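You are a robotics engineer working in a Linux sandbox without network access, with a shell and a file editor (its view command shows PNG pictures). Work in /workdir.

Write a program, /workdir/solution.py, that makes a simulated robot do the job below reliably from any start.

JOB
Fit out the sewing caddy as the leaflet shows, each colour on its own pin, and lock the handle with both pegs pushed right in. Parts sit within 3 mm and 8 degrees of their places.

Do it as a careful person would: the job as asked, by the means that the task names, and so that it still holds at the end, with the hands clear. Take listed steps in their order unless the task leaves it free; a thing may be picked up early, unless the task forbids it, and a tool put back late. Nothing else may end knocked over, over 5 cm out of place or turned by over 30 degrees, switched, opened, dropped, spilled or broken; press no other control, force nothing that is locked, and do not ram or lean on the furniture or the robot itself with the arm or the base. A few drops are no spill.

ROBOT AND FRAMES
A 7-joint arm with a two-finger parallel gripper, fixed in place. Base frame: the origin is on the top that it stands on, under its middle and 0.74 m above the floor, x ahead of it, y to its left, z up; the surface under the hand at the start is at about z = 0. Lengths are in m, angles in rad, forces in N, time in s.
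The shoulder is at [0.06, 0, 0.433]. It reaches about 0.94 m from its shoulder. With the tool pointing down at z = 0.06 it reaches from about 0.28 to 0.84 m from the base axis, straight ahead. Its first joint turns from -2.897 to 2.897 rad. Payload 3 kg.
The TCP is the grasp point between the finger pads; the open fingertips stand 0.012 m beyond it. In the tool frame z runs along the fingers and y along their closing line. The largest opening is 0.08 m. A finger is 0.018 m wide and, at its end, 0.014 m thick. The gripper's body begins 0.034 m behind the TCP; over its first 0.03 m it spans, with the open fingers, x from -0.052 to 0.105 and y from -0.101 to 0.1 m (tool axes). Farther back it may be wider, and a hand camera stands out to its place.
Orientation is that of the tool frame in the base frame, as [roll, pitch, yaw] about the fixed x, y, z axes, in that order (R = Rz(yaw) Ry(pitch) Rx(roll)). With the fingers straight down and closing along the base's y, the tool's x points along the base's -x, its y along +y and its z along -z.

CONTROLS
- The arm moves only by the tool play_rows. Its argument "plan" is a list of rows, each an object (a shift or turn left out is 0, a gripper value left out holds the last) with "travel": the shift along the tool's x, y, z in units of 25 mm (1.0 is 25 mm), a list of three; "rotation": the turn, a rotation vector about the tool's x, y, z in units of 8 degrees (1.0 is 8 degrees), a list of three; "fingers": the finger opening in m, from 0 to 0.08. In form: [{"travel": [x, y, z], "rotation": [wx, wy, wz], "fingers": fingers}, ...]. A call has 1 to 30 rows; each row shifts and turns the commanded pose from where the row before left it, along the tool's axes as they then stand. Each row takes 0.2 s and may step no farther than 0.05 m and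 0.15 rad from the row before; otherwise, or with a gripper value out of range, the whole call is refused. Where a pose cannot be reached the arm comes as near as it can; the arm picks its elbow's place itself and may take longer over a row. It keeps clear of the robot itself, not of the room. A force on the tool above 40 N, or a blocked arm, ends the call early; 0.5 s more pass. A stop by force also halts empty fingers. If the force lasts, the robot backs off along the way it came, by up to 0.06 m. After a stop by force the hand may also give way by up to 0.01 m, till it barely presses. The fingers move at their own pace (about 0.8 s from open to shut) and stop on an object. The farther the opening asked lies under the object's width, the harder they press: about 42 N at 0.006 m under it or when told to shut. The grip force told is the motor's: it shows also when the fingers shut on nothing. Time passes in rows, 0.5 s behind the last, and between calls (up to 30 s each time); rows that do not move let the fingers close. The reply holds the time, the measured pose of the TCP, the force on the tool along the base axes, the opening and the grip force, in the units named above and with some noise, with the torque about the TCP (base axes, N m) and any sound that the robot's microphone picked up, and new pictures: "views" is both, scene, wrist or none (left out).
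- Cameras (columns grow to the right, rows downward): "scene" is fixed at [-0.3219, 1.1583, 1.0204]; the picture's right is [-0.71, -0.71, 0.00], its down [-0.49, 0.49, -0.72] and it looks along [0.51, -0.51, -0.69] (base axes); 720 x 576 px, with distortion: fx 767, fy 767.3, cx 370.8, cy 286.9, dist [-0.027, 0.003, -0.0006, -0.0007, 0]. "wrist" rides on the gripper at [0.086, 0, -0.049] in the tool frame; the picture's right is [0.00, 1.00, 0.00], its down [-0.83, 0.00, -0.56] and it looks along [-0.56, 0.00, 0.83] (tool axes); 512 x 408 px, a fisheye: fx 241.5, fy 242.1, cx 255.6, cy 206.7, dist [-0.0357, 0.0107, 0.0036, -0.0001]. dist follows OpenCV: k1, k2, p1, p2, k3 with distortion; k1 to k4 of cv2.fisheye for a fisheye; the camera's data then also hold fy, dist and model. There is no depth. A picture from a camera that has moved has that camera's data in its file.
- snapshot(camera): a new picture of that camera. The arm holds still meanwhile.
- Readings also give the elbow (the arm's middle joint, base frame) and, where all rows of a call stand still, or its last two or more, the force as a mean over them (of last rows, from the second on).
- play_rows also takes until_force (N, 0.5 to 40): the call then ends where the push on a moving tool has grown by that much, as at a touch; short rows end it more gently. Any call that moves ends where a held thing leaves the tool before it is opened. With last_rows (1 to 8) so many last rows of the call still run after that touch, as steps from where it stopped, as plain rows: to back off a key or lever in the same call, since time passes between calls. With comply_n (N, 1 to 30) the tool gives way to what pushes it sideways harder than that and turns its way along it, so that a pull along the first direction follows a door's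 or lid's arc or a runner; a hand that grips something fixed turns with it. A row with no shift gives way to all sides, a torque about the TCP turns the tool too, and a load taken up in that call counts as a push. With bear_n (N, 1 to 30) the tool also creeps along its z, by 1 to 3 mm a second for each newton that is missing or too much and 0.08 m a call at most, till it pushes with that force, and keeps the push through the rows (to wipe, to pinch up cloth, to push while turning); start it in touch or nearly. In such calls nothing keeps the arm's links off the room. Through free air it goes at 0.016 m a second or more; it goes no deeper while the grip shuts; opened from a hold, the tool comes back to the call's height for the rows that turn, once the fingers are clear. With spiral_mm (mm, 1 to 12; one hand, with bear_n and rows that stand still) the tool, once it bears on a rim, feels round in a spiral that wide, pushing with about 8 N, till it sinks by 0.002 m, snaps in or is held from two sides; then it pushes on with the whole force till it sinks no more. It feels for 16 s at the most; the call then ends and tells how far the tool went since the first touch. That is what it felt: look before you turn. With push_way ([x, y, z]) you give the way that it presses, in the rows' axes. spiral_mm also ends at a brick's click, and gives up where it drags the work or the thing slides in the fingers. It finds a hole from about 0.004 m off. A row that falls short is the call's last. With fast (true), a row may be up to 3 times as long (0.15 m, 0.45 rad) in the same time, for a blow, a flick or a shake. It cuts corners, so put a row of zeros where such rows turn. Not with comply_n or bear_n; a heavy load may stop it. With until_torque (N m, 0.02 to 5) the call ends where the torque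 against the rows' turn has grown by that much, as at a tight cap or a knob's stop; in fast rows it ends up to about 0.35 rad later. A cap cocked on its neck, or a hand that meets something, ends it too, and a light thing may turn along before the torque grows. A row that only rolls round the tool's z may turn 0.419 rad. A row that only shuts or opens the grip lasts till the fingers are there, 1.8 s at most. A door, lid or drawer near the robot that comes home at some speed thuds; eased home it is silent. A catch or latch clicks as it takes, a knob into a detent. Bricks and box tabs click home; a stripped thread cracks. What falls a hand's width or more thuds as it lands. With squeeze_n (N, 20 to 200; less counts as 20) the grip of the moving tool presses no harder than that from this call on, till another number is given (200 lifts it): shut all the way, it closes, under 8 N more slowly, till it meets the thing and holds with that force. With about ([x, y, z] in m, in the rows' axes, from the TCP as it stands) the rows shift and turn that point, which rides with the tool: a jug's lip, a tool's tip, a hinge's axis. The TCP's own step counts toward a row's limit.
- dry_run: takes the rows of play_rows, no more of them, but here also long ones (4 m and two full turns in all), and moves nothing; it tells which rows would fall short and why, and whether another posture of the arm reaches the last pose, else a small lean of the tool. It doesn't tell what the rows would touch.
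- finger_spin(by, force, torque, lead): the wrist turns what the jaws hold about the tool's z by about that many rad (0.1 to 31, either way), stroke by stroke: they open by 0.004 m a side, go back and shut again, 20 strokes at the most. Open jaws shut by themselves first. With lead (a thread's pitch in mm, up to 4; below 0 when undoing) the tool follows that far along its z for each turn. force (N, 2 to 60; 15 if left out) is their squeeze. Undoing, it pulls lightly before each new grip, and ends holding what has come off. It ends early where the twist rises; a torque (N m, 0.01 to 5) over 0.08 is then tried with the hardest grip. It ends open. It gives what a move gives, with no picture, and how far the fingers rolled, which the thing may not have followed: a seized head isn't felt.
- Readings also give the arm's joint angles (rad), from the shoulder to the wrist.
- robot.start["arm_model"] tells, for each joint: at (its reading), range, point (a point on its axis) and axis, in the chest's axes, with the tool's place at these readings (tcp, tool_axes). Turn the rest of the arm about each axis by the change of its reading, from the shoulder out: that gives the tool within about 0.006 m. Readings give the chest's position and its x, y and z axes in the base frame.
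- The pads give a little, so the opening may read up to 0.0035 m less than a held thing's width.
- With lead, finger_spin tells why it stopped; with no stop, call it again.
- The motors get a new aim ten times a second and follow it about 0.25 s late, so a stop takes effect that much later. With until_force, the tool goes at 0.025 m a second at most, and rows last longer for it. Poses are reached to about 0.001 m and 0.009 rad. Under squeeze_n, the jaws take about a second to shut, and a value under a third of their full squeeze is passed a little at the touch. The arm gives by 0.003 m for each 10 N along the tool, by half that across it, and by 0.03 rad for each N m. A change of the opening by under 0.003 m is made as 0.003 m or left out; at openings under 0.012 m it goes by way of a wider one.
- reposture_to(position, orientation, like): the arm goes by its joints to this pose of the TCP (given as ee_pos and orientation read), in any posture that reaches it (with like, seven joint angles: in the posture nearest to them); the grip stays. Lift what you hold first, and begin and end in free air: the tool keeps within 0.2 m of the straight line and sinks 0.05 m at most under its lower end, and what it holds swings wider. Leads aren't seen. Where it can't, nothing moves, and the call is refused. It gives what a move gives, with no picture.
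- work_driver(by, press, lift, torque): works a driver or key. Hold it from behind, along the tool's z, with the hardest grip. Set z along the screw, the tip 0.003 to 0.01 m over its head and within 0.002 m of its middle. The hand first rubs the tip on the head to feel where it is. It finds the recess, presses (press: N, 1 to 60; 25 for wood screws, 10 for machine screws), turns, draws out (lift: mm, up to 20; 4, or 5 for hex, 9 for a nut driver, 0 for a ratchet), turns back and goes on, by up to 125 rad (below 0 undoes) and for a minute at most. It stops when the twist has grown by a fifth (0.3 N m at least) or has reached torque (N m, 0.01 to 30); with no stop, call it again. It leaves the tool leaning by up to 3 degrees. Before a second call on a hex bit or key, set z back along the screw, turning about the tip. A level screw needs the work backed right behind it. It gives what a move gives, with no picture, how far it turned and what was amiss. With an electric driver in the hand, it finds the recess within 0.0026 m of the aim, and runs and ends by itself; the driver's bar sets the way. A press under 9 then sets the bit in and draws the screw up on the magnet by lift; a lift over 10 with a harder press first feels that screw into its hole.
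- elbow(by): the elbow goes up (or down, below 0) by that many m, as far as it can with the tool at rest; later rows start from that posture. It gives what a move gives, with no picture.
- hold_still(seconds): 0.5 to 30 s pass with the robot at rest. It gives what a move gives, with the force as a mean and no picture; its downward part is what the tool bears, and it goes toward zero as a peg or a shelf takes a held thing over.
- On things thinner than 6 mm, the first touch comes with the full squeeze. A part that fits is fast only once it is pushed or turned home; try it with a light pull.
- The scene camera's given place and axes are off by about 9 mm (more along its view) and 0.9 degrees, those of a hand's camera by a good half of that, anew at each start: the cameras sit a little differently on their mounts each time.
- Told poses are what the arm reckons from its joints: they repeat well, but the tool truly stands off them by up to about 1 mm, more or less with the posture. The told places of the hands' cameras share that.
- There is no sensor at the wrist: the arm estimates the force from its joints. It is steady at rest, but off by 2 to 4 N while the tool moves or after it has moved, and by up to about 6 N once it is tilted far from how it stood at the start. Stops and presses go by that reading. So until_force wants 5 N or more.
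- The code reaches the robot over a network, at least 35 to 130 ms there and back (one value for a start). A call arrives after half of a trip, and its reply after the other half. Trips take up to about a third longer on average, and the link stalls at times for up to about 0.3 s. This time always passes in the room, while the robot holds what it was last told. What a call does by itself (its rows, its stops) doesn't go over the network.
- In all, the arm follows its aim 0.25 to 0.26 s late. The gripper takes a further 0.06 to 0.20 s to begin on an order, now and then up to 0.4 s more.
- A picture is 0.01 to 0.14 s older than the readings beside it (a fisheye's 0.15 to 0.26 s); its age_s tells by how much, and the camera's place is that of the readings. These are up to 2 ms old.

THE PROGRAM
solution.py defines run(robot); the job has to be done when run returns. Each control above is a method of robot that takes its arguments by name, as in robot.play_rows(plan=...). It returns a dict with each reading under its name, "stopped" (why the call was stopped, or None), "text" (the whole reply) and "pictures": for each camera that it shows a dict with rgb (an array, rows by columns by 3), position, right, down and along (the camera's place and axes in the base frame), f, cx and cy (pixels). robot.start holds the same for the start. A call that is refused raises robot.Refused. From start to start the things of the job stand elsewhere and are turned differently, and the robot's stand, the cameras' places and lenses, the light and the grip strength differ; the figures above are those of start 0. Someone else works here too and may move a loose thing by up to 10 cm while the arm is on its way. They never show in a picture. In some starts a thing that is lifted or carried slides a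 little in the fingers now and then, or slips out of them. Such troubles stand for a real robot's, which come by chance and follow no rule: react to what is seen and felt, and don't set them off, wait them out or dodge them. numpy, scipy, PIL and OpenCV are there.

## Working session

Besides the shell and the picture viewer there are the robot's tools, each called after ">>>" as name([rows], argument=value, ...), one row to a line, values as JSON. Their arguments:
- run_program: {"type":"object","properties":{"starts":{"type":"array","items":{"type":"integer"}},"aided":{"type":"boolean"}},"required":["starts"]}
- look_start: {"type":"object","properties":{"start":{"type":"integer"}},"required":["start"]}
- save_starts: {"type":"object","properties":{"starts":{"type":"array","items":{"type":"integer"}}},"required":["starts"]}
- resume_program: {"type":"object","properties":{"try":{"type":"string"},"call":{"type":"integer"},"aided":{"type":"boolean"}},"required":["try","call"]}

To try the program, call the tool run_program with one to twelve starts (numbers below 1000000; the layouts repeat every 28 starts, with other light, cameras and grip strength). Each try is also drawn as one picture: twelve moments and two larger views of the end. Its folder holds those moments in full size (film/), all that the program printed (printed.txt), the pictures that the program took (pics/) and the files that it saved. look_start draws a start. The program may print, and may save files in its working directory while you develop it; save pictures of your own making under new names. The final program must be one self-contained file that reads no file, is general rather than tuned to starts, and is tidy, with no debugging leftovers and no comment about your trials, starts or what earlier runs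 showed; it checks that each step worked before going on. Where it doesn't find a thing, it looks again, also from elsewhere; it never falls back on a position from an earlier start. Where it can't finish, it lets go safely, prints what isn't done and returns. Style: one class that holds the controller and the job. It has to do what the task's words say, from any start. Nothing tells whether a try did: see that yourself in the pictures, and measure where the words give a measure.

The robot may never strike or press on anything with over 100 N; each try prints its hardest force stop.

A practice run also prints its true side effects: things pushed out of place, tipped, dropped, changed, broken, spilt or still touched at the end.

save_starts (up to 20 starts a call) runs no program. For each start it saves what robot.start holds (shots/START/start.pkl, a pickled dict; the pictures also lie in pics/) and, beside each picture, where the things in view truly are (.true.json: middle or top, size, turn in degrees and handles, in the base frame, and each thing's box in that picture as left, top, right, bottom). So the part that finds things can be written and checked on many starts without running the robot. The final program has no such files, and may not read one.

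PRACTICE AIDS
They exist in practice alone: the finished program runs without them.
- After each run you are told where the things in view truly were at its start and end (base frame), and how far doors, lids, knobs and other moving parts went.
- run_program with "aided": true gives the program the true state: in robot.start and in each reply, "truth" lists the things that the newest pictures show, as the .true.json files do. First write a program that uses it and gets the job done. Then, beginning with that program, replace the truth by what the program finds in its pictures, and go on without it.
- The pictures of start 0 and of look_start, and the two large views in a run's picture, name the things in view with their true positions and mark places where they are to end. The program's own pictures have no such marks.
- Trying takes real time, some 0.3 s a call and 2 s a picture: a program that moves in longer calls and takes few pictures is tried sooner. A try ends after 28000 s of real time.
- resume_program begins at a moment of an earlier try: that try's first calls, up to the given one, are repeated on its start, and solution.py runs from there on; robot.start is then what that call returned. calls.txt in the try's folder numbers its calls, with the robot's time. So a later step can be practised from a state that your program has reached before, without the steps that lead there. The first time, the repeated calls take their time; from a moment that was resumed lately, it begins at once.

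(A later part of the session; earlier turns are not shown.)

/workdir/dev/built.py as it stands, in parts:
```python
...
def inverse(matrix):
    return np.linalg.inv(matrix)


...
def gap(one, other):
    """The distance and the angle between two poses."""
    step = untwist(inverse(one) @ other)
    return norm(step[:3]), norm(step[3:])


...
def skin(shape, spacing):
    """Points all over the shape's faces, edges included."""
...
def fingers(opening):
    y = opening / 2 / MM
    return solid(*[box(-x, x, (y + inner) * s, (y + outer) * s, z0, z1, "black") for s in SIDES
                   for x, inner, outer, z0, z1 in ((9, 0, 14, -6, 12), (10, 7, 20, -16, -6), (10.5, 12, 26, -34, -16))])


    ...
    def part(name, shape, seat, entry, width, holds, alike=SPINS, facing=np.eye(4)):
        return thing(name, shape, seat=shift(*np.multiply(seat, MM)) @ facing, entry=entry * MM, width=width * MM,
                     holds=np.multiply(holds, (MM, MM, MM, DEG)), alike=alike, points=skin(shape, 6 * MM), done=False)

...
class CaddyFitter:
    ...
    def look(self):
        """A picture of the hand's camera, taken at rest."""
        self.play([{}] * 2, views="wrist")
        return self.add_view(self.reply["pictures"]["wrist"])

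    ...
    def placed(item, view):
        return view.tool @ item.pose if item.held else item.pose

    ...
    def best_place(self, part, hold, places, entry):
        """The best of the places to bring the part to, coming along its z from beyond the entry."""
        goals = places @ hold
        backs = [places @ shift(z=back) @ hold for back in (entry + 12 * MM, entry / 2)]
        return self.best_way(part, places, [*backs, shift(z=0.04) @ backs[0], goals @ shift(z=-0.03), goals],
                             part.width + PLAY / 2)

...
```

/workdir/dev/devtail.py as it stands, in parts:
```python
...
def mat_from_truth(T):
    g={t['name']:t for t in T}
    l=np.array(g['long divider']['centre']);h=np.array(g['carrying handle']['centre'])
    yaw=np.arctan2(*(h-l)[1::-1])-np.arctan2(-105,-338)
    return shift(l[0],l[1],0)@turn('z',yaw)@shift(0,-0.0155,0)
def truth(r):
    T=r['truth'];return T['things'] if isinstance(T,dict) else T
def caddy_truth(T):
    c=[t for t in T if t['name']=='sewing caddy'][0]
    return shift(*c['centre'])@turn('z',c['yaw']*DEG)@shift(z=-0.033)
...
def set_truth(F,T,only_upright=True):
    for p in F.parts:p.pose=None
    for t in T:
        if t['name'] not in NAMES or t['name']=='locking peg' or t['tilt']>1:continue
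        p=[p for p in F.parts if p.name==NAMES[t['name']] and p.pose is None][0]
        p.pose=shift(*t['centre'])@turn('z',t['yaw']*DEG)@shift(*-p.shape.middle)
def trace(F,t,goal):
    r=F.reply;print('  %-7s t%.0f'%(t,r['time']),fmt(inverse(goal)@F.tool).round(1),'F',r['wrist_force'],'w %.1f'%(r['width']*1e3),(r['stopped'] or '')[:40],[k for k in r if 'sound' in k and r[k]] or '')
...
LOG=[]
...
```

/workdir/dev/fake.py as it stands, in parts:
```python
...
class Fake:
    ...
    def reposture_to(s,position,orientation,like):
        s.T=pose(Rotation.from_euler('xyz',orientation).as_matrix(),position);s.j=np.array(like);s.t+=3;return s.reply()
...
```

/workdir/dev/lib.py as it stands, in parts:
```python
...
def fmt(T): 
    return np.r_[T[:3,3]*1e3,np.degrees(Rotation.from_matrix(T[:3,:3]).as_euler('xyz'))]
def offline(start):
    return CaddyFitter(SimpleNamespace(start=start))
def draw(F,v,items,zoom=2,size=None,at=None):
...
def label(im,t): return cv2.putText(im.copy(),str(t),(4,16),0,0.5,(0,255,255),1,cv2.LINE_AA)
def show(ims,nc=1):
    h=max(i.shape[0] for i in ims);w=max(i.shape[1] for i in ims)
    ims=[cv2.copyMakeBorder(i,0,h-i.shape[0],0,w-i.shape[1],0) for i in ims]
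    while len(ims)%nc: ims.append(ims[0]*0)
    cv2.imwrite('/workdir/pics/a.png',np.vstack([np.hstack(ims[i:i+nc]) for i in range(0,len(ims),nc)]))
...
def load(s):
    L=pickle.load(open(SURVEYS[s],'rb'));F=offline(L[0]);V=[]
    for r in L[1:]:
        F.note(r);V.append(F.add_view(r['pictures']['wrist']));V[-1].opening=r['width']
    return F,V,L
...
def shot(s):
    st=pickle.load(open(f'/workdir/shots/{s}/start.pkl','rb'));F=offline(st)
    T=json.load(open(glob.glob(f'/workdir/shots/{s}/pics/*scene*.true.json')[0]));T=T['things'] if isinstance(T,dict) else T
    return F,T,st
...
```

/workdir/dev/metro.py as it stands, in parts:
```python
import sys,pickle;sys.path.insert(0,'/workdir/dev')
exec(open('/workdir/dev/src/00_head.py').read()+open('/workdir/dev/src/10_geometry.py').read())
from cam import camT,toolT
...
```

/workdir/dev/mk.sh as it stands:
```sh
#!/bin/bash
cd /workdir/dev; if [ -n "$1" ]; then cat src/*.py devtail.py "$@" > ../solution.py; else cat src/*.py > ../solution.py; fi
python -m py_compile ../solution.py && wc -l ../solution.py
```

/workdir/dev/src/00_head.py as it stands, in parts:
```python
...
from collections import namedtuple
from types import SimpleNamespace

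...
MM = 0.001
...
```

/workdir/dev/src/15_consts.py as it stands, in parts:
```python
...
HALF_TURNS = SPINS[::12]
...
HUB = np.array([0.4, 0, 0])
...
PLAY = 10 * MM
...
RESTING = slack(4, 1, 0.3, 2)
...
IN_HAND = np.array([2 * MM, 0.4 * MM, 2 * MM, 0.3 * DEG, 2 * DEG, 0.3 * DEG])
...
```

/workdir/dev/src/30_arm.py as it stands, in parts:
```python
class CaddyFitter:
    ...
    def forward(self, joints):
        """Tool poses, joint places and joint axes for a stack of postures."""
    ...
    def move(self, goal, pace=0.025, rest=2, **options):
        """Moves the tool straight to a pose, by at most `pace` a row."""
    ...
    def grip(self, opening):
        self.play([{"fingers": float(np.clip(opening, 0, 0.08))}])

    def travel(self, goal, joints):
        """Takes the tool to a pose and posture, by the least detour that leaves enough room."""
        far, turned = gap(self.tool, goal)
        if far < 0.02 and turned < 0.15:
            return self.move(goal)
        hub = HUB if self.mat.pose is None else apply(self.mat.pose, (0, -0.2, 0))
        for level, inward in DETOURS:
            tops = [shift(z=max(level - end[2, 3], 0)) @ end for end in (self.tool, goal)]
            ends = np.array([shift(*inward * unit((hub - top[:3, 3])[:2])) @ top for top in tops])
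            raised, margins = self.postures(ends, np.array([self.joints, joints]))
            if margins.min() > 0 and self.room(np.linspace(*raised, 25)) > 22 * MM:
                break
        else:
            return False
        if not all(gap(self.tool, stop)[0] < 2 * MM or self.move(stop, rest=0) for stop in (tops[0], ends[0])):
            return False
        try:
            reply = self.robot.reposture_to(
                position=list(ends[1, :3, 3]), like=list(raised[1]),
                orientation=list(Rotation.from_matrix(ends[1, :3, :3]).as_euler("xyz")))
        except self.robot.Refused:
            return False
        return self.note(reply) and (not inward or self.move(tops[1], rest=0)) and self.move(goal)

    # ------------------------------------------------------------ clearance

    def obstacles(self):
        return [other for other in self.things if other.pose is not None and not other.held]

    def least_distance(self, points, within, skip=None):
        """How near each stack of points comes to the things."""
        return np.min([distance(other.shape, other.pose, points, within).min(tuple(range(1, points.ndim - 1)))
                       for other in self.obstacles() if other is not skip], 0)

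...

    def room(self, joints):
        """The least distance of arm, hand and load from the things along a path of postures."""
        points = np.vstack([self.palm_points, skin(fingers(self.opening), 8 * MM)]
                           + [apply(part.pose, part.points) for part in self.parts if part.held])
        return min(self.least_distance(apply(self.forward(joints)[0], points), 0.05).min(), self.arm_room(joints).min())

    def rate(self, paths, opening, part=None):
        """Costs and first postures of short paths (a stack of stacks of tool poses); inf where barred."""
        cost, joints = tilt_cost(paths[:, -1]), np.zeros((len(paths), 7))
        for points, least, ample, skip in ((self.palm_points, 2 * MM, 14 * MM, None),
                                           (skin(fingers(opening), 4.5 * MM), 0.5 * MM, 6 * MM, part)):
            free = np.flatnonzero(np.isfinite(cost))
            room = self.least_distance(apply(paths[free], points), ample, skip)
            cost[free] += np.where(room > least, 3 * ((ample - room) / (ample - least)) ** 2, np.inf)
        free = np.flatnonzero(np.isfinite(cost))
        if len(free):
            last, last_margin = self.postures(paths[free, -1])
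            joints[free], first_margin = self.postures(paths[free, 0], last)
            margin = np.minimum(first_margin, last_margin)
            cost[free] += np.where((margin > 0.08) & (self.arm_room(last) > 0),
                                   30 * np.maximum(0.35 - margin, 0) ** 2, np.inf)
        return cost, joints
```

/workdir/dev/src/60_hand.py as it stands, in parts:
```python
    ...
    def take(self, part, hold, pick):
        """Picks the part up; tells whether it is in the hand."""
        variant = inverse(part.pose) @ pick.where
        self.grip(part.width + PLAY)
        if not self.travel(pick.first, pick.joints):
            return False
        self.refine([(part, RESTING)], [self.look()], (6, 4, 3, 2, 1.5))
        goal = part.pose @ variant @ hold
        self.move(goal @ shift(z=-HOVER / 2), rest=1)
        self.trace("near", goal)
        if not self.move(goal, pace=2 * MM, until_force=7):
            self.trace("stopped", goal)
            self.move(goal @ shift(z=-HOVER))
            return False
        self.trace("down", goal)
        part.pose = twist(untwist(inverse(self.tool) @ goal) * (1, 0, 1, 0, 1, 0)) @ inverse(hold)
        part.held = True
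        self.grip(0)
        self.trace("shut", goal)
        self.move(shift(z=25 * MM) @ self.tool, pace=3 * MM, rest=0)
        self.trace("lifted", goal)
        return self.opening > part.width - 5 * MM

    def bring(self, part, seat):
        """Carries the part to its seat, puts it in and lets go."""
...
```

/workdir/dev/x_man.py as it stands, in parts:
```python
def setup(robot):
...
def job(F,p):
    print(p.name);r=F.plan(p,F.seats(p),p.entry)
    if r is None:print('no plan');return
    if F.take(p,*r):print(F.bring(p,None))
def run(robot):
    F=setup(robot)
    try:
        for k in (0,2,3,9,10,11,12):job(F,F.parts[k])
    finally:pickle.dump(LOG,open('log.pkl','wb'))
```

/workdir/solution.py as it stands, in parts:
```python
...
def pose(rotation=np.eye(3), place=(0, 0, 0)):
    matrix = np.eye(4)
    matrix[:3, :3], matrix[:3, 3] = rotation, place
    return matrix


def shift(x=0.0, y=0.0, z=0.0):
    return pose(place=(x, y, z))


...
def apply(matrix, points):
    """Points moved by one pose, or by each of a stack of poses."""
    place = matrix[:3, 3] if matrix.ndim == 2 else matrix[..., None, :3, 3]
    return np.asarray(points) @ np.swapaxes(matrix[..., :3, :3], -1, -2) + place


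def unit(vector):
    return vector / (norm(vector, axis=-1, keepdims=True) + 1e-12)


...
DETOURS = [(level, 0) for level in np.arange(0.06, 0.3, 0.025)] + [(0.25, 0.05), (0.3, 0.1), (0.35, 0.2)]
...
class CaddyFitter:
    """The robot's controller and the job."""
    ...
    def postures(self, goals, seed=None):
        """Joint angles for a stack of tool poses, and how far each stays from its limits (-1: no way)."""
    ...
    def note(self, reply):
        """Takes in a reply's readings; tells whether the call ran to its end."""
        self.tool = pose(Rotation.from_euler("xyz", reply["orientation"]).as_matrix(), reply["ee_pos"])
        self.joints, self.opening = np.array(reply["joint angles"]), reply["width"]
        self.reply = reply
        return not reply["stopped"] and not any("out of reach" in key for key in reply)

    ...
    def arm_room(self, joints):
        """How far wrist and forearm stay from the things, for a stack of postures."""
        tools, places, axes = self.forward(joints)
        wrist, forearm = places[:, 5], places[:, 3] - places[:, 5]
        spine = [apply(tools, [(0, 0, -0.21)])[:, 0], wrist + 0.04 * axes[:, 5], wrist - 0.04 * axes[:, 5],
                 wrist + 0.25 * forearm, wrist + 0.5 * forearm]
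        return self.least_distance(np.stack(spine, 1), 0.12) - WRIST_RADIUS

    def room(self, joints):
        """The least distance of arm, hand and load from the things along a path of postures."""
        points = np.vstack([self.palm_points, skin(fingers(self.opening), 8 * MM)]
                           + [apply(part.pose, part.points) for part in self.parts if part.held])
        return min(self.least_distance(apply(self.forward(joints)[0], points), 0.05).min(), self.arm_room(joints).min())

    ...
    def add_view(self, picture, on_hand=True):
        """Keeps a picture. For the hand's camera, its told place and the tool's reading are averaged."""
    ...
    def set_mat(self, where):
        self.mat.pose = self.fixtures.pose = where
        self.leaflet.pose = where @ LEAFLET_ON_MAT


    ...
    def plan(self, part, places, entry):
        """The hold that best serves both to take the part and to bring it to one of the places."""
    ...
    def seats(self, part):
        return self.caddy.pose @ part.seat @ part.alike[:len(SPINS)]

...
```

>>> run_program(starts=[0], aided=true)

```text
start 0: the program ran to its end; ended at 280 s after 139 calls; force stops 0; side effects: none; picture: runs/014_start0/film.png
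truly, at the start (base frame, m): sewing caddy middle [0.278, 0.5, 0.042], turned -90.0 degrees; long divider middle [0.433, 0.5, 0.027], turned -90.0 degrees; cross divider middle [0.373, 0.775, 0.027], turned 0.0 degrees; cross divider middle [0.373, 0.715, 0.027], turned 0.0 degrees; red cotton reel middle [0.363, 0.225, 0.035], turned -90.0 degrees; orange cotton reel middle [0.325, 0.317, 0.035], turned 68.0 degrees; yellow cotton reel middle [0.427, 0.252, 0.035], turned 149.0 degrees; green cotton reel middle [0.174, 0.278, 0.035], turned 88.0 degrees; blue cotton reel middle [0.303, 0.227, 0.035], turned 52.0 degrees; purple cotton reel middle [0.414, 0.344, 0.035], turned -16.0 degrees; wound bobbin middle [0.293, 0.16, 0.015], turned -90.0 degrees; pincushion middle [0.213, 0.185, 0.038], turned -90.0 degrees; needle case middle [0.428, 0.16, 0.046], turned -90.0 degrees; steel thimble middle [0.358, 0.16, 0.021], turned -90.0 degrees; carrying handle middle [0.328, 0.838, 0.072], turned 0.0 degrees; locking peg middle [0.233, 0.721, 0.022], turned 34.0 degrees
truly, at the end (base frame, m): sewing caddy middle [0.278, 0.5, 0.042], turned -90.0 degrees; long divider middle [0.278, 0.5, 0.047], turned -90.0 degrees; cross divider middle [0.373, 0.775, 0.027], turned 0.0 degrees; cross divider middle [0.279, 0.542, 0.047], turned 180.0 degrees; red cotton reel middle [0.321, 0.602, 0.055], turned 90.0 degrees; orange cotton reel middle [0.325, 0.317, 0.035], turned 68.0 degrees; yellow cotton reel middle [0.427, 0.252, 0.035], turned 149.0 degrees; green cotton reel middle [0.174, 0.278, 0.035], turned 88.0 degrees; blue cotton reel middle [0.303, 0.227, 0.035], turned 52.0 degrees; purple cotton reel middle [0.414, 0.344, 0.035], turned -16.0 degrees; wound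 bobbin middle [0.293, 0.16, 0.015], turned -90.0 degrees; pincushion middle [0.236, 0.583, 0.058], turned -90.0 degrees; needle case middle [0.236, 0.517, 0.066], turned -45.0 degrees; steel thimble middle [0.236, 0.48, 0.067], turned 30.0 degrees; carrying handle middle [0.328, 0.838, 0.072], turned 0.0 degrees; locking peg middle [0.233, 0.721, 0.022], turned 34.0 degrees
 -0.  ]
  over    t134 [  0.4   0.3 -37.2  -0.1  -0.1   0.2] F [-0.3, -0.4, 2.9] w 29.0  
  in      t140 [ 0.2 -0.2 -0.7  0.   0.2 -0. ] F [-1.0, -1.5, 7.1] w 29.0  
True
pincushion
  near    t159 [  0.1   0.6 -33.2  -0.1  -0.2  -0. ] F [0.1, -0.3, 2.0] w 56.0  
  down    t163 [-0.5  0.3  1.2 -0.1 -0.2 -0. ] F [0.7, -0.8, 2.6] w 56.0  
  shut    t165 [-0.6  0.3  0.9 -0.1  0.1 -0. ] F [-0.5, 0.1, 1.9] w 44.1  
  lifted  t167 [  7.4   0.5 -22.9  -0.    0.2  -0. ] F [0.3, -0.9, -1.9] w 44.1  
  dcaddy [-0.1   0.29 -0.02 -0.1   0.13  0.02] dpart [ 0.5  -0.08 -0.44  0.01 -1.28  0.01]
  over    t180 [  4.   -0.1 -12.    0.2   0.   -0. ] F [-0.8, 0.1, 0.6] w 44.1  
  dcaddy [-0.03  0.12 -0.15 -0.05  0.08 -0.03] dpart [-0.13  0.01  0.16 -0.04  0.04 -0.01]
  over    t182 [  4.2   0.3 -10.1  -0.3   0.1   0.2] F [-0.2, -0.7, 1.6] w 44.1  
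  in      t185 [-0.   0.7 -2.  -0.1  0.1 -0.3] F [0.0, -1.6, 3.1] w 44.1 stopped in row 10: the force on the tool 
True
thimble
  near    t203 [  0.4  -0.1 -33.   -0.    0.1   0.2] F [0.0, -0.7, 2.2] w 30.2  
  down    t208 [ 0.2 -0.5 -1.  -0.   0.1  0.1] F [0.9, -1.1, 2.0] w 30.2  
  shut    t209 [ 0.2 -0.5 -1.  -0.   0.1  0.1] F [0.8, -1.1, 2.1] w 18.8  
  lifted  t211 [ -4.1  -0.1 -24.8  -0.    0.1   0.1] F [0.6, -1.9, 0.3] w 18.8  
  dcaddy [-0.05 -0.2   0.09  0.05 -0.08  0.13] dpart [-1.46 -0.07  1.55 -0.02 -1.87  0.  ]
  over    t220 [ -2.3  -0.1 -15.9  -0.1  -0.1  -0. ] F [-0.8, -0.4, 2.6] w 18.8  
  dcaddy [ 0.19 -0.02 -0.09  0.01 -0.03 -0.04] dpart [-0.52  0.05  0.47 -0.04 -0.9   0.  ]
  over    t222 [ -1.5   0.3 -14.8   0.2   0.2   0.1] F [-1.3, -1.6, 1.9] w 18.8  
  in      t225 [ 0.2 -0.2  0.4 -0.2 -0.1  0.2] F [-1.5, -1.2, 2.8] w 18.8 stopped in row 12: the force on the tool 
True
needle case
  near    t238 [ -0.    0.2 -32.7   0.1   0.    0.4] F [0.4, 0.0, 3.3] w 31.9  
  down    t242 [ 0.1  0.2 -0.4  0.1  0.  -0.2] F [0.4, 0.1, 2.2] w 31.9  
  shut    t243 [ 0.1  0.2 -0.4  0.1  0.  -0.2] F [0.3, 0.1, 2.2] w 22.3  
  lifted  t246 [ -0.2   0.7 -25.8   0.1   0.   -0.2] F [-0.1, -0.2, 0.7] w 22.3  
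  dcaddy [-0.   -0.03  0.04 -0.    0.08  0.  ] dpart [-0.74 -0.03  0.45  0.12  0.2  -0.  ]
  over    t254 [  0.5  -0.  -23.7   0.1   0.2   0.2] F [0.3, -0.6, 3.2] w 22.3  
  dcaddy [ 0.15 -0.07 -0.07  0.    0.02 -0.04] dpart [-0.24 -0.02  0.12  0.21  0.14 -0.  ]
  over    t257 [ -0.7   0.2 -23.1  -0.1  -0.3  -0.2] F [0.3, 0.5, 2.1] w 22.3  
  in      t261 [-0.4  0.2 -0.1 -0.1  0.3 -0.2] F [-1.0, -1.7, 5.2] w 22.3  
True
bobbin
```

```bash
cd /workdir; cut -c1-330 runs/014_start0/printed.txt | head -60
```

```text
mount [-2.41  3.05  5.58  0.25 -0.24 -0.42] dcaddy [-0.07 -0.02  0.3  -0.11  0.07 -0.01]
long divider
  near    t33 [ -0.9   0.5 -31.9   0.1  -0.3  -0.4] F [0.1, -1.0, 3.5] w 15.9  
  down    t38 [ 1.4 -0.2 -0.6 -0.1  0.   0.3] F [0.8, -0.8, 2.3] w 15.9  
  shut    t39 [ 1.3 -0.4 -1.1 -0.   0.   0.2] F [2.2, -0.2, 2.7] w 4.9  
  lifted  t41 [  0.9  -2.7 -25.3  -0.1   0.    0.3] F [-0.9, 0.3, 0.4] w 4.9  
  dcaddy [-0.08 -0.17 -0.09  0.05  0.03  0.  ] dpart [ 0.17 -0.05 -0.04  0.01  0.1   0.03]
  over    t50 [  0.    0.7 -34.7  -0.3  -0.1  -0.4] F [0.6, 0.3, 2.9] w 4.9  
  dcaddy [ 0.14  0.06 -0.08  0.03 -0.03 -0.03] dpart [-0.01 -0.    0.01  0.01 -0.02 -0.  ]
  over    t53 [  0.3  -0.1 -33.    0.    0.1   0.1] F [-1.4, -0.1, 2.9] w 4.9  
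  in      t58 [-0.3 -0.2 -0.5  0.   0.   0.1] F [-0.7, -1.3, 7.0] w 4.9  
True
cross divider
  near    t71 [  0.3   0.  -32.6   0.2   0.2   0.4] F [-0.2, -0.8, 0.3] w 15.9  
  down    t75 [ 0.3  0.  -0.2 -0.2 -0.1 -0.1] F [-0.7, -0.1, 2.9] w 15.9  
  shut    t76 [ 0.3  0.  -0.3 -0.2 -0.1 -0.1] F [-0.6, 0.1, 3.0] w 5.2  
  lifted  t79 [  0.2  -0.1 -25.8  -0.2  -0.1  -0.1] F [0.1, -0.3, 0.8] w 5.2  
  dcaddy [ 0.15  0.03  0.06 -0.02  0.    0.02] dpart [ 0.04 -0.14  0.24 -0.14  2.04  0.12]
  over    t90 [ -1.2   0.1 -34.2  -0.1   0.6   0.1] F [-0.7, 0.8, 0.7] w 5.2  
  dcaddy [-0.13  0.05  0.06 -0.01 -0.01 -0.02] dpart [-0.03  0.01  0.11  0.02  0.05 -0.01]
  over    t92 [ -1.7  -0.4 -32.5   0.3  -0.4  -0.2] F [0.1, -0.9, 1.4] w 5.2  
  in      t98 [ 0.3 -0.6 -2.4 -0.1 -0.2 -0.1] F [0.5, -1.1, 3.9] w 5.2 stopped in row 23: the force on the tool 
True
red reel
  near    t113 [ -0.6   0.1 -32.7   0.    0.1  -0.4] F [0.0, -0.4, 1.6] w 39.1  
  down    t118 [-0.7  0.4 -0.6 -0.2 -0.1 -0.1] F [0.4, 0.2, 2.0] w 39.1  
  shut    t119 [-0.6  0.4 -0.6 -0.2 -0.1 -0.1] F [0.3, 0.3, 3.0] w 29.0  
  lifted  t121 [ -0.3   0.  -25.8  -0.2  -0.1  -0.1] F [0.0, -0.4, 0.3] w 29.0  
  dcaddy [-0.07 -0.11 -0.01  0.05 -0.06  0.05] dpart [ 0.43  0.04 -0.29 -0.19 -0.48 -0.  ]
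  over    t132 [ -0.5  -0.2 -38.7  -0.2   0.2  -0.2] F [-1.0, -0.9, 1.8] w 29.0  
  dcaddy [ 0.04 -0.13 -0.03  0.03 -0.04 -0.05] dpart [-0.13 -0.02  0.11 -0.1   0.01 -0.  ]
  over    t134 [  0.4   0.3 -37.2  -0.1  -0.1   0.2] F [-0.3, -0.4, 2.9] w 29.0  
  in      t140 [ 0.2 -0.2 -0.7  0.   0.2 -0. ] F [-1.0, -1.5, 7.1] w 29.0  
True
pincushion
  near    t159 [  0.1   0.6 -33.2  -0.1  -0.2  -0. ] F [0.1, -0.3, 2.0] w 56.0  
  down    t163 [-0.5  0.3  1.2 -0.1 -0.2 -0. ] F [0.7, -0.8, 2.6] w 56.0  
  shut    t165 [-0.6  0.3  0.9 -0.1  0.1 -0. ] F [-0.5, 0.1, 1.9] w 44.1  
  lifted  t167 [  7.4   0.5 -22.9  -0.    0.2  -0. ] F [0.3, -0.9, -1.9] w 44.1  
  dcaddy [-0.1   0.29 -0.02 -0.1   0.13  0.02] dpart [ 0.5  -0.08 -0.44  0.01 -1.28  0.01]
  over    t180 [  4.   -0.1 -12.    0.2   0.   -0. ] F [-0.8, 0.1, 0.6] w 44.1  
  dcaddy [-0.03  0.12 -0.15 -0.05  0.08 -0.03] dpart [-0.13  0.01  0.16 -0.04  0.04 -0.01]
  over    t182 [  4.2   0.3 -10.1  -0.3   0.1   0.2] F [-0.2, -0.7, 1.6] w 44.1  
  in      t185 [-0.   0.7 -2.  -0.1  0.1 -0.3] F [0.0, -1.6, 3.1] w 44.1 stopped in row 10: the force on the tool 
True
thimble
  near    t203 [  0.4  -0.1 -33.   -0.    0.1   0.2] F [0.0, -0.7, 2.2] w 30.2  
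  down    t208 [ 0.2 -0.5 -1.  -0.   0.1  0.1] F [0.9, -1.1, 2.0] w 30.2  
  shut    t209 [ 0.2 -0.5 -1.  -0.   0.1  0.1] F [0.8, -1.1, 2.1] w 18.8  
  lifted  t211 [ -4.1  -0.1 -24.8  -0.    0.1   0.1] F [0.6, -1.9, 0.3] w 18.8  
  dcaddy [-0.05 -0.2   0.09  0.05 -0.08  0.13] dpart [-1.46 -0.07  1.55 -0.02 -1.87  0.  ]
  over    t220 [ -2.3  -0.1 -15.9  -0.1  -0.1  -0. ] F [-0.8, -0.4, 2.6] w 18.8  
  dcaddy [ 0.19 -0.02 -0.09  0.01 -0.03 -0.04] dpart [-0.52  0.05  0.47 -0.04 -0.9   0.  ]
  over    t222 [ -1.5   0.3 -14.8   0.2   0.2   0.1] F [-1.3, -1.6, 1.9] w 18.8  
  in      t225 [ 0.2 -0.2  0.4 -0.2 -0.1  0.2] F [-1.5, -1.2, 2.8] w 18.8 stopped in row 12: the force on the tool 
True
needle case
  near    t238 [ -0.    0.2 -32.7   0.1   0.    0.4] F [0.4, 0.0, 3.3] w 31.9  
  down    t242 [ 0.1  0.2 -0.4  0.1  0.  -0.2] F [0.4, 0.1, 2.2] w 31.9  
  shut    t243 [ 0.1  0.2 -0.4  0.1  0.  -0.2] F [0.3, 0.1, 2.2] w 22.3  
```

```bash
cd /workdir/dev
cat >> devtail.py <<'E'
STATES=[]
_refine=CaddyFitter.refine
def refine(F,slacks,views,*a,**k):
    _refine(F,slacks,views,*a,**k)
    STATES.append(dict(n=len(LOG)-1,tag=[i.name for i,_ in slacks],mount=F.mount,nudge=views[-1].nudge,things=[(t.pose,t.held) for t in F.things]))
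CaddyFitter.refine=refine
def dump():pickle.dump((LOG,STATES),open('log.pkl','wb'))
E
cat >> lib.py <<'E'
def replay(run):
    L,S=pickle.load(open(glob.glob(f'/workdir/runs/{run}*/log.pkl')[0],'rb'));return L,S
def restore(L,st):
    F=offline(L[0]);r=L[st['n']];F.note(r);v=F.add_view(r['pictures']['wrist']);F.mount=st['mount'];v.nudge=st['nudge'].copy()
    for t,(p,h) in zip(F.things,st['things']):t.pose,t.held=p,h
    return F,v
E
cat > t15.py <<'E'
from lib import *
L=pickle.load(open('/workdir/runs/014_start0/log.pkl','rb'))
F=offline(L[0]);T=truth(L[0]);M=mat_from_truth(T);F.set_mat(M);F.caddy.pose=caddy_truth(T);set_truth(F,T)
for k in (0,2,3,9,10,11):F.parts[k].pose=F.caddy.pose@F.parts[k].seat
F.note(L[-1]);F.tool=F.tool@shift(z=-.04);F.opening=.031
p=F.parts[12];h,pk=F.plan(p,F.seats(p),p.entry);print(fmt(pk.first),pk.joints,F.joints,fmt(F.tool))
goal,joints=pk.first,pk.joints;hub=apply(F.mat.pose,(0,-.2,0))
for level, inward in DETOURS:
    tops = [shift(z=max(level - end[2, 3], 0)) @ end for end in (F.tool, goal)]
    ends = np.array([shift(*inward * unit((hub - top[:3, 3])[:2])) @ top for top in tops])
    raised, margins = F.postures(ends, np.array([F.joints, joints]))
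    print(level,margins,F.room(np.linspace(*raised,25)),F.arm_room(np.linspace(*raised,25)).min())
E
OMP_NUM_THREADS=1 python t15.py; tail -3 ../runs/014_start0/calls.txt
```

```text
[293.  160.   90.5 180.    0.   75. ] [ 0.84  0.45 -0.4   2.91 -0.75 -0.25 -3.24] [ 1.2   0.65  0.04  2.16 -0.05  0.33 -1.08] [236.44 517.17 130.2  179.68   0.17 -44.81]
0.06 [0.84 0.14] 0.010365547532178034 0.03703381598447267
0.08499999999999999 [0.84 0.14] 0.010365547532178034 0.03703381598447267
0.10999999999999999 [0.84 0.24] 0.015723719756605192 0.057999999999999996
0.13499999999999998 [0.84 0.12] 0.020383234959127795 0.039233243045639535
0.15999999999999998 [0.82 0.01] 0.008592684445684895 0.008592684445684895
0.18499999999999997 [ 0.81 -1.  ] 0.006370650831330732 0.006370650831330732
0.20999999999999996 [ 0.8 -1. ] 0.010232963116931976 0.010232963116931976
0.23499999999999996 [ 0.8 -1. ] 0.001960132663307662 0.001960132663307662
0.25999999999999995 [ 0.81 -1.  ] -0.004615435053683156 -0.004615435053683156
0.2849999999999999 [0.82 0.01] -0.006647088982963435 -0.006647088982963435
0.25 [0.65 0.03] 0.006938904937274698 0.006938904937274698
0.3 [0.53 0.14] 0.030358066370677506 0.030358066370677506
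0.35 [0.34 0.31] 0.05 0.057999999999999996
137 273.2 s play_rows
138 277.2 s reposture_to
139 279.7 s play_rows
```

```bash
cd /workdir/dev; python - <<'E'
p='src/30_arm.py';s=open(p).read()
a=s.index('    def travel(self');b=s.index('    # ------------------------------------------------------------ clearance')
s=s[:a]+'''    def ways_out(self, tool, joints):
        """Poses above the tool's, some of them toward the middle, with their levels and postures."""
        hub = HUB if self.mat.pose is None else apply(self.mat.pose, (0, -0.2, 0))
        inward = unit((hub - tool[:3, 3])[:2])
        vias = np.array([shift(*step * inward, max(level - tool[2, 3], 0)) @ tool for level, step in DETOURS])
        raised, margins = self.postures(vias, joints)
        return [(level, step, via, posture) for (level, step), via, posture, margin
                in zip(DETOURS, vias, raised, margins) if margin > 0.03]

    def travel(self, goal, joints):
        """Takes the tool to a pose and posture, by the least detour that leaves enough room."""
        far, turned = gap(self.tool, goal)
        if far < 0.02 and turned < 0.15:
            return self.move(goal)
        load = np.vstack([self.palm_points, skin(fingers(self.opening), 8 * MM)]
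                         + [apply(part.pose, part.points) for part in self.parts if part.held])

        def leads_clear(end, via):
            room = self.least_distance(apply(np.linspace(end, via, 8), load), 8 * MM)
            return room.min() > room[0] - 2 * MM

        routes = product(self.ways_out(self.tool, self.joints), self.ways_out(goal, joints))
        routes = sorted(((out, back) for out, back in routes if out[0] == back[0]),
                        key=lambda route: route[0][0] + route[0][1] + route[1][1])
        for (_, _, first, start), (_, _, last, end) in routes:
            swing = np.linspace(start, end, 25)
            if (self.arm_room(swing).min() > ROOM and leads_clear(self.tool, first) and leads_clear(goal, last)
                    and self.least_distance(apply(self.forward(swing)[0], load), 2 * ROOM).min() > ROOM):
                break
        else:
            return False
        if gap(self.tool, first)[0] > 2 * MM and not self.move(first, rest=0):
            return False
        try:
            reply = self.robot.reposture_to(position=list(last[:3, 3]), like=list(end),
                                            orientation=list(Rotation.from_matrix(last[:3, :3]).as_euler("xyz")))
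        except self.robot.Refused:
            return False
        return self.note(reply) and self.move(goal)

'''+s[b:]
a=s.index('    def room(self');b=s.index('    def rate(self')
s=s[:a]+s[b:]
open(p,'w').write(s)
p='src/15_consts.py';s=open(p).read()
a=s.index('DETOURS');b=s.index('\n',a)
s=s[:a]+'DETOURS = list(product(np.arange(0.09, 0.37, 0.03), (0, 0.05, 0.15)))\nROOM = 22 * MM'+s[b:]
open(p,'w').write(s)
p='src/00_head.py';s=open(p).read()
s=s.replace('from types','from itertools import product\nfrom types')
open(p,'w').write(s)
p='src/60_hand.py';s=open(p).read()
s+='''
    def set_down(self, part, places):
        """Stands the held part at one of the places."""
        way = self.best_place(part, inverse(part.pose), places, 5 * MM)
        if not (np.isfinite(way.cost) and self.travel(way.first, way.joints)):
            return False
        before = part.pose
        self.refine([(part, IN_HAND)], [self.look()], (5, 3, 2, 1.5))
        print("  dpart", fmt(part.pose @ inverse(before)))
        goal = way.where @ inverse(part.pose)
        self.move(shift(z=8 * MM) @ goal, pace=3 * MM)
        self.move(shift(z=-2 * MM) @ goal, pace=1 * MM, until_force=5)
        self.trace("set", goal)
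        part.pose, part.held = way.where, False
        self.grip(self.opening + PLAY)
        self.move(self.tool @ shift(z=-40 * MM), pace=5 * MM)
        self.refine([(part, RESTING)], [self.look()], (5, 3, 2, 1.5))
        print("  stands", fmt(inverse(way.where) @ part.pose))
        return True
'''
s=s.replace("self.grip(part.width + PLAY)\n","self.grip(part.width + PLAY + 6 * MM * (abs(hold[2, 1]) > 0.1))\n")
open(p,'w').write(s)
E
python - <<'E'
s=open('/workdir/dev/x_man.py').read()
s=s[:s.index('def run')]+'''def run(robot):
    F=setup(robot);P=F.parts;M=F.mat.pose
    try:
        job(F,P[0]);job(F,P[2])
        park=M@shift(-.04,.035,.009)@HALF_TURNS;r=F.plan(P[13],park,.005);print('park',fmt(r[0]))
        if F.take(P[13],*r):F.set_down(P[13],park)
        for k in (1,12,13):job(F,P[k])
    finally:dump()
'''
open('/workdir/dev/x_man.py','w').write(s)
E
./mk.sh x_man.py; for s in 0 2; do OMP_NUM_THREADS=1 python fake.py $s 2>&1 | grep -v '^  '; done
```

```text
875 ../solution.py
mount [-7.49  6.5  17.12  0.    0.   -0.  ] dcaddy [ 0.  0. -0. -0.  0. -0.]
long divider
True
cross divider
True
park [   0.     0.   118.5 -140.     0.     0. ]
cross divider
True
bobbin
True
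handle
True
calls 131 time 223.8999999999975
mount [-1.49  4.1   4.63  0.    0.   -0.  ] dcaddy [ 0.  0.  0.  0.  0. -0.]
long divider
True
cross divider
True
park [  0.    0.  118.5 180.  -20.    0. ]
cross divider
True
bobbin
no plan
handle
True
calls 110 time 190.1999999999986
```

```bash
cd /workdir/dev; cat > t16.py <<'E'
from lib import *
for s in range(28):
    F,T,st=shot(s);M=mat_from_truth(T)
    o=[]
    for t in T:
        if t['name']=='locking peg' or t['tilt']>1 or t['name'] in('wound bobbin','sewing caddy'):o.append('%s %s y%d t%d'%(t['name'].split()[-1][:5] if 'reel' not in t['name'] else t['name'][:3],(apply(inverse(M),t['centre'])*1e3).round().astype(int),(t['yaw']-fmt(M)[5]+180)%360-180,t['tilt']))
    print(s,'A' if M[1,3]>0 else 'B',' | '.join(o))
E
OMP_NUM_THREADS=1 python t16.py
```

```text
0 A caddy [   0 -139   42] y0 t0 | bobbi [ 340 -124   15] y0 t0 | peg [-221 -185   22] y124 t18
1 B caddy [ -43 -135   42] y-179 t0 | bobbi [259 -24  15] y96 t0 | peg [-235 -161   18] y-159 t9
2 B caddy [   0 -139   42] y0 t0 | bobbi [ 340 -125   15] y0 t0 | peg [-238 -283    9] y-115 t1
3 A caddy [   0 -139   42] y0 t0 | bobbi [325 -32  15] y155 t0 | peg [-232 -310    9] y73 t1
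4 A caddy [   0 -139   42] y0 t0 | bobbi [ 262 -155   15] y103 t0 | peg [-255 -228   18] y102 t63
5 B caddy [   0 -139   42] y0 t0 | bobbi [ 330 -118   15] y98 t0 | thimb [ 387 -113   10] y-94 t92 | peg [-222 -256   18] y-172 t9
6 B caddy [ -34 -166   38] y-93 t2 | bobbi [321 -86  15] y-55 t0 | case [400 -81  11] y-85 t90 | peg [-221 -204   26] y-180 t4
7 A caddy [   0 -139   42] y0 t0 | bobbi [282 -69  15] y-155 t0 | pincu [ 374 -110   34] y40 t21 | thimb [383 -22  10] y81 t92 | peg [-229 -298    9] y-149 t2
8 B caddy [   0 -139   42] y0 t0 | red [ 393 -111   15] y-91 t90 | bobbi [ 316 -108   15] y15 t0 | peg [-237 -255   18] y-163 t9
9 A caddy [   0 -139   42] y0 t0 | bobbi [ 299 -154   15] y-121 t0 | peg [-221 -204   26] y-180 t4
10 B caddy [   0 -139   42] y0 t0 | ora [ 135 -294   15] y-5 t90 | bobbi [ 310 -145   15] y74 t0 | case [403 -16  11] y-91 t90 | peg [-237 -242   18] y75 t9
11 A caddy [  12 -142   42] y-180 t0 | bobbi [ 324 -107   15] y-93 t0 | thimb [384 -52  10] y99 t92 | peg [-233 -236   18] y-147 t9
12 A caddy [ -55 -167   42] y-76 t0 | bobbi [ 340 -124   15] y0 t0 | thimb [401 -81  12] y-80 t180 | peg [-221 -204   26] y-180 t4
13 A caddy [   0 -140   42] y0 t0 | bobbi [ 339 -124   15] y0 t0 | peg [-222 -204   26] y-179 t4
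14 B caddy [   3 -172   42] y32 t0 | gre [ 218 -290   14] y0 t90 | bobbi [ 280 -140   15] y165 t0 | peg [-221 -204   26] y-180 t4
15 B caddy [  35 -176   42] y111 t0 | bobbi [ 368 -157   11] y166 t35 | peg [-221 -204   26] y-180 t4
16 A caddy [   0 -139   42] y0 t0 | gre [ 108 -300   14] y-177 t90 | bobbi [ 337 -144   15] y80 t0 | peg [-236 -272    9] y3 t9
17 B caddy [   0 -139   42] y0 t0 | bobbi [ 368 -106   11] y-16 t35 | peg [-253 -246   18] y9 t9
18 B caddy [ -42 -180   38] y99 t2 | bobbi [ 357 -142   15] y-82 t0 | peg [-221 -204   26] y-180 t4
19 A caddy [ -12 -118   42] y172 t0 | bobbi [ 351 -150   15] y-156 t0 | thimb [383 -55  10] y-90 t92 | peg [-233 -259   13] y-82 t18
20 B caddy [   0 -139   42] y0 t0 | bobbi [352 -96  15] y-114 t0 | thimb [ 429 -143   10] y-106 t92 | peg [-275 -304    9] y-1 t175
21 B caddy [   0 -139   42] y0 t0 | bobbi [348 -78  15] y28 t0 | peg [-242 -168   18] y34 t9
22 B caddy [   0 -139   42] y0 t0 | bobbi [ 340 -124   15] y0 t0 | peg [-241 -283    9] y115 t1
23 B caddy [   0 -139   42] y0 t0 | bobbi [ 340 -124   15] y0 t0 | thimb [405 -61  12] y116 t158 | peg [-238 -183   22] y73 t13
24 A caddy [  62 -172   38] y82 t2 | blu [ 400 -157   14] y87 t90 | bobbi [ 317 -128   15] y81 t0 | peg [-229 -259   13] y-93 t15
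25 B caddy [ -23 -160   42] y96 t0 | bobbi [356 -96  15] y-85 t0 | case [406  -8  11] y-89 t90 | peg [-221 -204   26] y-180 t4
26 B caddy [   0 -139   42] y0 t0 | bobbi [ 340 -124   15] y0 t0 | case [407  26  11] y-92 t90 | thimb [379 -73  10] y93 t92 | peg [-219 -240   18] y-156 t9
27 B caddy [   0 -139   42] y0 t0 | bobbi [ 340 -124   15] y0 t0 | case [407 -38  11] y90 t90 | peg [-243 -258   18] y-179 t9
```

>>> run_program(starts=[0], aided=true)

```text
start 0: the program ran to its end; ended at 248 s after 116 calls; force stops 0; side effects: none; picture: runs/015_start0/film.png
truly, at the start (base frame, m): sewing caddy middle [0.278, 0.5, 0.042], turned -90.0 degrees; long divider middle [0.433, 0.5, 0.027], turned -90.0 degrees; cross divider middle [0.373, 0.775, 0.027], turned 0.0 degrees; cross divider middle [0.373, 0.715, 0.027], turned 0.0 degrees; red cotton reel middle [0.363, 0.225, 0.035], turned -90.0 degrees; orange cotton reel middle [0.325, 0.317, 0.035], turned 68.0 degrees; yellow cotton reel middle [0.427, 0.252, 0.035], turned 149.0 degrees; green cotton reel middle [0.174, 0.278, 0.035], turned 88.0 degrees; blue cotton reel middle [0.303, 0.227, 0.035], turned 52.0 degrees; purple cotton reel middle [0.414, 0.344, 0.035], turned -16.0 degrees; wound bobbin middle [0.293, 0.16, 0.015], turned -90.0 degrees; pincushion middle [0.213, 0.185, 0.038], turned -90.0 degrees; needle case middle [0.428, 0.16, 0.046], turned -90.0 degrees; steel thimble middle [0.358, 0.16, 0.021], turned -90.0 degrees; carrying handle middle [0.328, 0.838, 0.072], turned 0.0 degrees; locking peg middle [0.233, 0.721, 0.022], turned 34.0 degrees
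truly, at the end (base frame, m): sewing caddy middle [0.277, 0.498, 0.042], turned -90.0 degrees; long divider middle [0.277, 0.498, 0.047], turned -90.0 degrees; cross divider middle [0.277, 0.456, 0.047], turned -179.0 degrees; cross divider middle [0.277, 0.54, 0.047], turned -180.0 degrees; red cotton reel middle [0.363, 0.225, 0.035], turned -90.0 degrees; orange cotton reel middle [0.325, 0.317, 0.035], turned 68.0 degrees; yellow cotton reel middle [0.427, 0.252, 0.035], turned 149.0 degrees; green cotton reel middle [0.174, 0.278, 0.035], turned 88.0 degrees; blue cotton reel middle [0.303, 0.227, 0.035], turned 52.0 degrees; purple cotton reel middle [0.414, 0.344, 0.035], turned -16.0 degrees; wound bobbin middle [0.293, 0.16, 0.015], turned -90.0 degrees; pincushion middle [0.213, 0.185, 0.038], turned -90.0 degrees; needle case middle [0.428, 0.16, 0.046], turned -90.0 degrees; steel thimble middle [0.358, 0.16, 0.021], turned -90.0 degrees; carrying handle middle [0.277, 0.498, 0.088], turned -90.0 degrees; locking peg middle [0.233, 0.721, 0.022], turned 34.0 degrees
 12.4  -0.7 -31.4  -0.   -0.3  -0.1] F [0.6, 0.1, 2.0] w 5.5  
  dcaddy [ 0.08  0.22  0.02  0.01  0.02 -0.06] dpart [ 0.64  0.02  0.02 -0.01 -0.28  0.03]
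  over    t175 [ 12.    0.2 -30.9  -0.2   0.2   0.4] F [0.4, 0.3, 0.4] w 5.5  
  in      t176 [ 11.3   0.4 -29.3  -0.2   0.2   0.4] F [0.2, 0.2, 1.5] w 5.5 stopped in row 4: the force on the tool  
   time: 184.5
ee_pos: [0.3398, 0.4579, 0.0748]
orientation: [3.131, -0.442, 3.14]
wrist_force: [0.0, 0.0, 4.0]
mean force: [0.35, -0.02, 8.52]
torque: [0.03, -0.1, 0.11]
width: 0.0055
gripper_force: 41.9
joint angles: [0.855, 0.747, 0.089, 1.974, 0.449, 0.737, 0.552]
elbow: [0.2349, 0.2121, 0.609]
joints allow a turn about the tool's z of: [1.745, -5.061]
the tool went since the first touch: [-0.0004, 0.0, -0.0177]
chest position: [0.0001, -0.0001, 0.433]
chest axes: [[1.0, 0.0, 0.0], [0.0, 1.0, 0.0], [0.0, 0.0, 1.0]]
stopped in row 5: it sank and bears again, or is held from two sides; the comm
  spiral  t184 [  5.3   0.3 -12.9  -0.5   3.6  -0.2] F [0.0, 0.0, 4.0] w 5.5 stopped in row 5: it sank and bears agai 
True
bobbin
handle
  near    t201 [  0.1  -0.4 -33.    0.1  -0.1  -0. ] F [-0.7, -0.7, 1.3] w 26.4  
  down    t206 [ 0.1 -0.5 -0.5  0.1 -0.1 -0. ] F [0.6, -0.5, 1.9] w 26.4  
  shut    t207 [ 0.1 -0.5 -0.5  0.1 -0.1  0.1] F [0.7, -0.4, 1.9] w 15.9  
  lifted  t209 [  0.3  -0.  -26.    0.1  -0.1  -0. ] F [0.1, -0.1, -1.0] w 15.9  
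  dcaddy [ 0.04 -0.19 -0.03 -0.01  0.    0.04] dpart [-0.09 -0.18 -1.92 -0.07  0.09  0.02]
  over    t218 [ -0.1  -0.8 -37.7  -0.   -0.    0.1] F [0.2, 0.1, 1.8] w 15.9  
  dcaddy [-0.    0.04  0.03 -0.03  0.04 -0.02] dpart [ 0.05 -0.07 -0.23 -0.03 -0.05  0.05]
  over    t220 [ -0.6   0.5 -35.9  -0.   -0.   -0.3] F [-0.1, -2.1, 1.4] w 15.9  
  in      t222 [ -0.7   0.6 -32.9  -0.1  -0.4  -0.3] F [-1.1, -2.0, 0.9] w 15.9 stopped in row 6: the force on the tool  
   time: 242.9
ee_pos: [0.2787, 0.4991, 0.1424]
orientation: [3.135, -0.011, -1.566]
wrist_force: [-0.9, 8.8, 7.9]
mean force: [-0.21, -0.17, 7.55]
torque: [-0.26, 0.01, -0.19]
width: 0.0159
gripper_force: 41.9
joint angles: [1.084, 0.517, 0.066, 2.204, -0.073, 0.435, -0.367]
elbow: [0.162, 0.204, 0.667]
joints allow a turn about the tool's z of: [3.142, -3.84]
the tool went since the first touch: [0.0014, -0.001, -0.0008]
chest position: [0.0001, -0.0001, 0.433]
chest axes: [[1.0, 0.0, 0.0001], [0.0, 1.0, 0.0001], [-0.0001, -0.0001, 1.0]]
  spiral  t243 [ 0.1 -0.9 -0.4 -0.4  0.9 -0.2] F [-0.9, 8.8, 7.9] w 15.9  
True
```

```bash
cd /workdir; cut -c1-330 runs/015_start0/printed.txt | sed -n '22,44p'
```

```text
  in      t100 [-0.6 -1.1 -1.3 -0.1 -0.2  0.3] F [1.2, -2.0, 4.6] w 5.2 stopped in row 24: the force on the tool 
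True
park [   0.     0.   118.5 -140.     0.     0. ]
  near    t112 [ -0.9   0.5 -32.4  -0.2   0.1  -0.1] F [0.5, -0.2, 2.6] w 32.2  
  down    t117 [ 1.8  0.2 -0.2 -0.1  0.1 -0.1] F [0.5, 0.0, 2.9] w 32.2  
  shut    t118 [ 1.8  0.2 -0.2 -0.1  0.1 -0.1] F [0.5, 0.0, 2.8] w 21.2  
  lifted  t120 [  1.8 -15.8 -19.3  -0.2   0.1  -0.1] F [0.5, 0.1, 1.4] w 21.2  
  dpart [-0.45  0.02  0.78 -0.07  0.05 -0.03]
  set     t135 [-0.3  0.8  0.4  0.4  0.1  0.1] F [0.5, -2.0, 6.9] w 21.2  
  stands [-1.31  2.03 -2.42 -0.35  0.47  0.18]
cross divider
  near    t151 [ -0.3   0.2 -32.7   0.4  -0.3   0. ] F [0.0, -1.8, 2.8] w 16.2  
  down    t156 [-0.3  0.1 -0.2  0.1  0.1 -0.2] F [-1.2, -1.5, 2.9] w 16.2  
  shut    t157 [-0.2 -0.4 -0.8 -0.   0.2  0.1] F [0.1, 3.8, 3.0] w 5.5  
  lifted  t159 [  8.2  -3.  -24.1   0.1   0.1  -0.2] F [-1.3, 0.0, 1.3] w 5.5  
  dcaddy [ 0.14 -0.   -0.07  0.02  0.04  0.09] dpart [ 1.2  -0.01 -0.67  0.08 -1.32 -0.39]
  over    t172 [ 12.4  -0.7 -31.4  -0.   -0.3  -0.1] F [0.6, 0.1, 2.0] w 5.5  
  dcaddy [ 0.08  0.22  0.02  0.01  0.02 -0.06] dpart [ 0.64  0.02  0.02 -0.01 -0.28  0.03]
  over    t175 [ 12.    0.2 -30.9  -0.2   0.2   0.4] F [0.4, 0.3, 0.4] w 5.5  
  in      t176 [ 11.3   0.4 -29.3  -0.2   0.2   0.4] F [0.2, 0.2, 1.5] w 5.5 stopped in row 4: the force on the tool  
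   time: 184.5
ee_pos: [0.3398, 0.4579, 0.0748]
orientation: [3.131, -0.442, 3.14]
```

```bash
cd /workdir/dev; cat > ov.py <<'E'
"""ov.py RUN "indices" zoom ncol [size]: overlays of logged fits"""
from lib import *
L,S=replay(sys.argv[1])
if len(sys.argv)==2:
    print(' | '.join('%d:%s'%(i,'+'.join(s['tag'])) for i,s in enumerate(S)));sys.exit()
ims=[];zoom=float(sys.argv[3])
for k in eval(sys.argv[2]):
    F,v=restore(L,S[k]);items=[t for t in F.things if t.name in S[k]['tag']]
    if len(sys.argv)>5:
        it=items[-1];it=[t for t in F.things if t.held][0] if any(t.held for t in F.things) else it
        im=draw(F,v,items,zoom,int(sys.argv[5]),apply(F.placed(it,v),it.shape.middle))
    else:im=draw(F,v,items,zoom)[:int(340*zoom)]
    ims.append(label(im,k))
show(ims,int(sys.argv[4]))
E
python ov.py 015; python ov.py 015 "[10,11,14,15,16,17]" 1.75 2
```

```text
0: | 1:caddy | 2:caddy | 3:long divider | 4:caddy+long divider | 5:caddy+long divider | 6:cross divider | 7:caddy+cross divider | 8:caddy+cross divider | 9:handle | 10:handle | 11:handle | 12:cross divider | 13:caddy+cross divider | 14:caddy+cross divider | 15:handle | 16:caddy+handle | 17:caddy+handle
```

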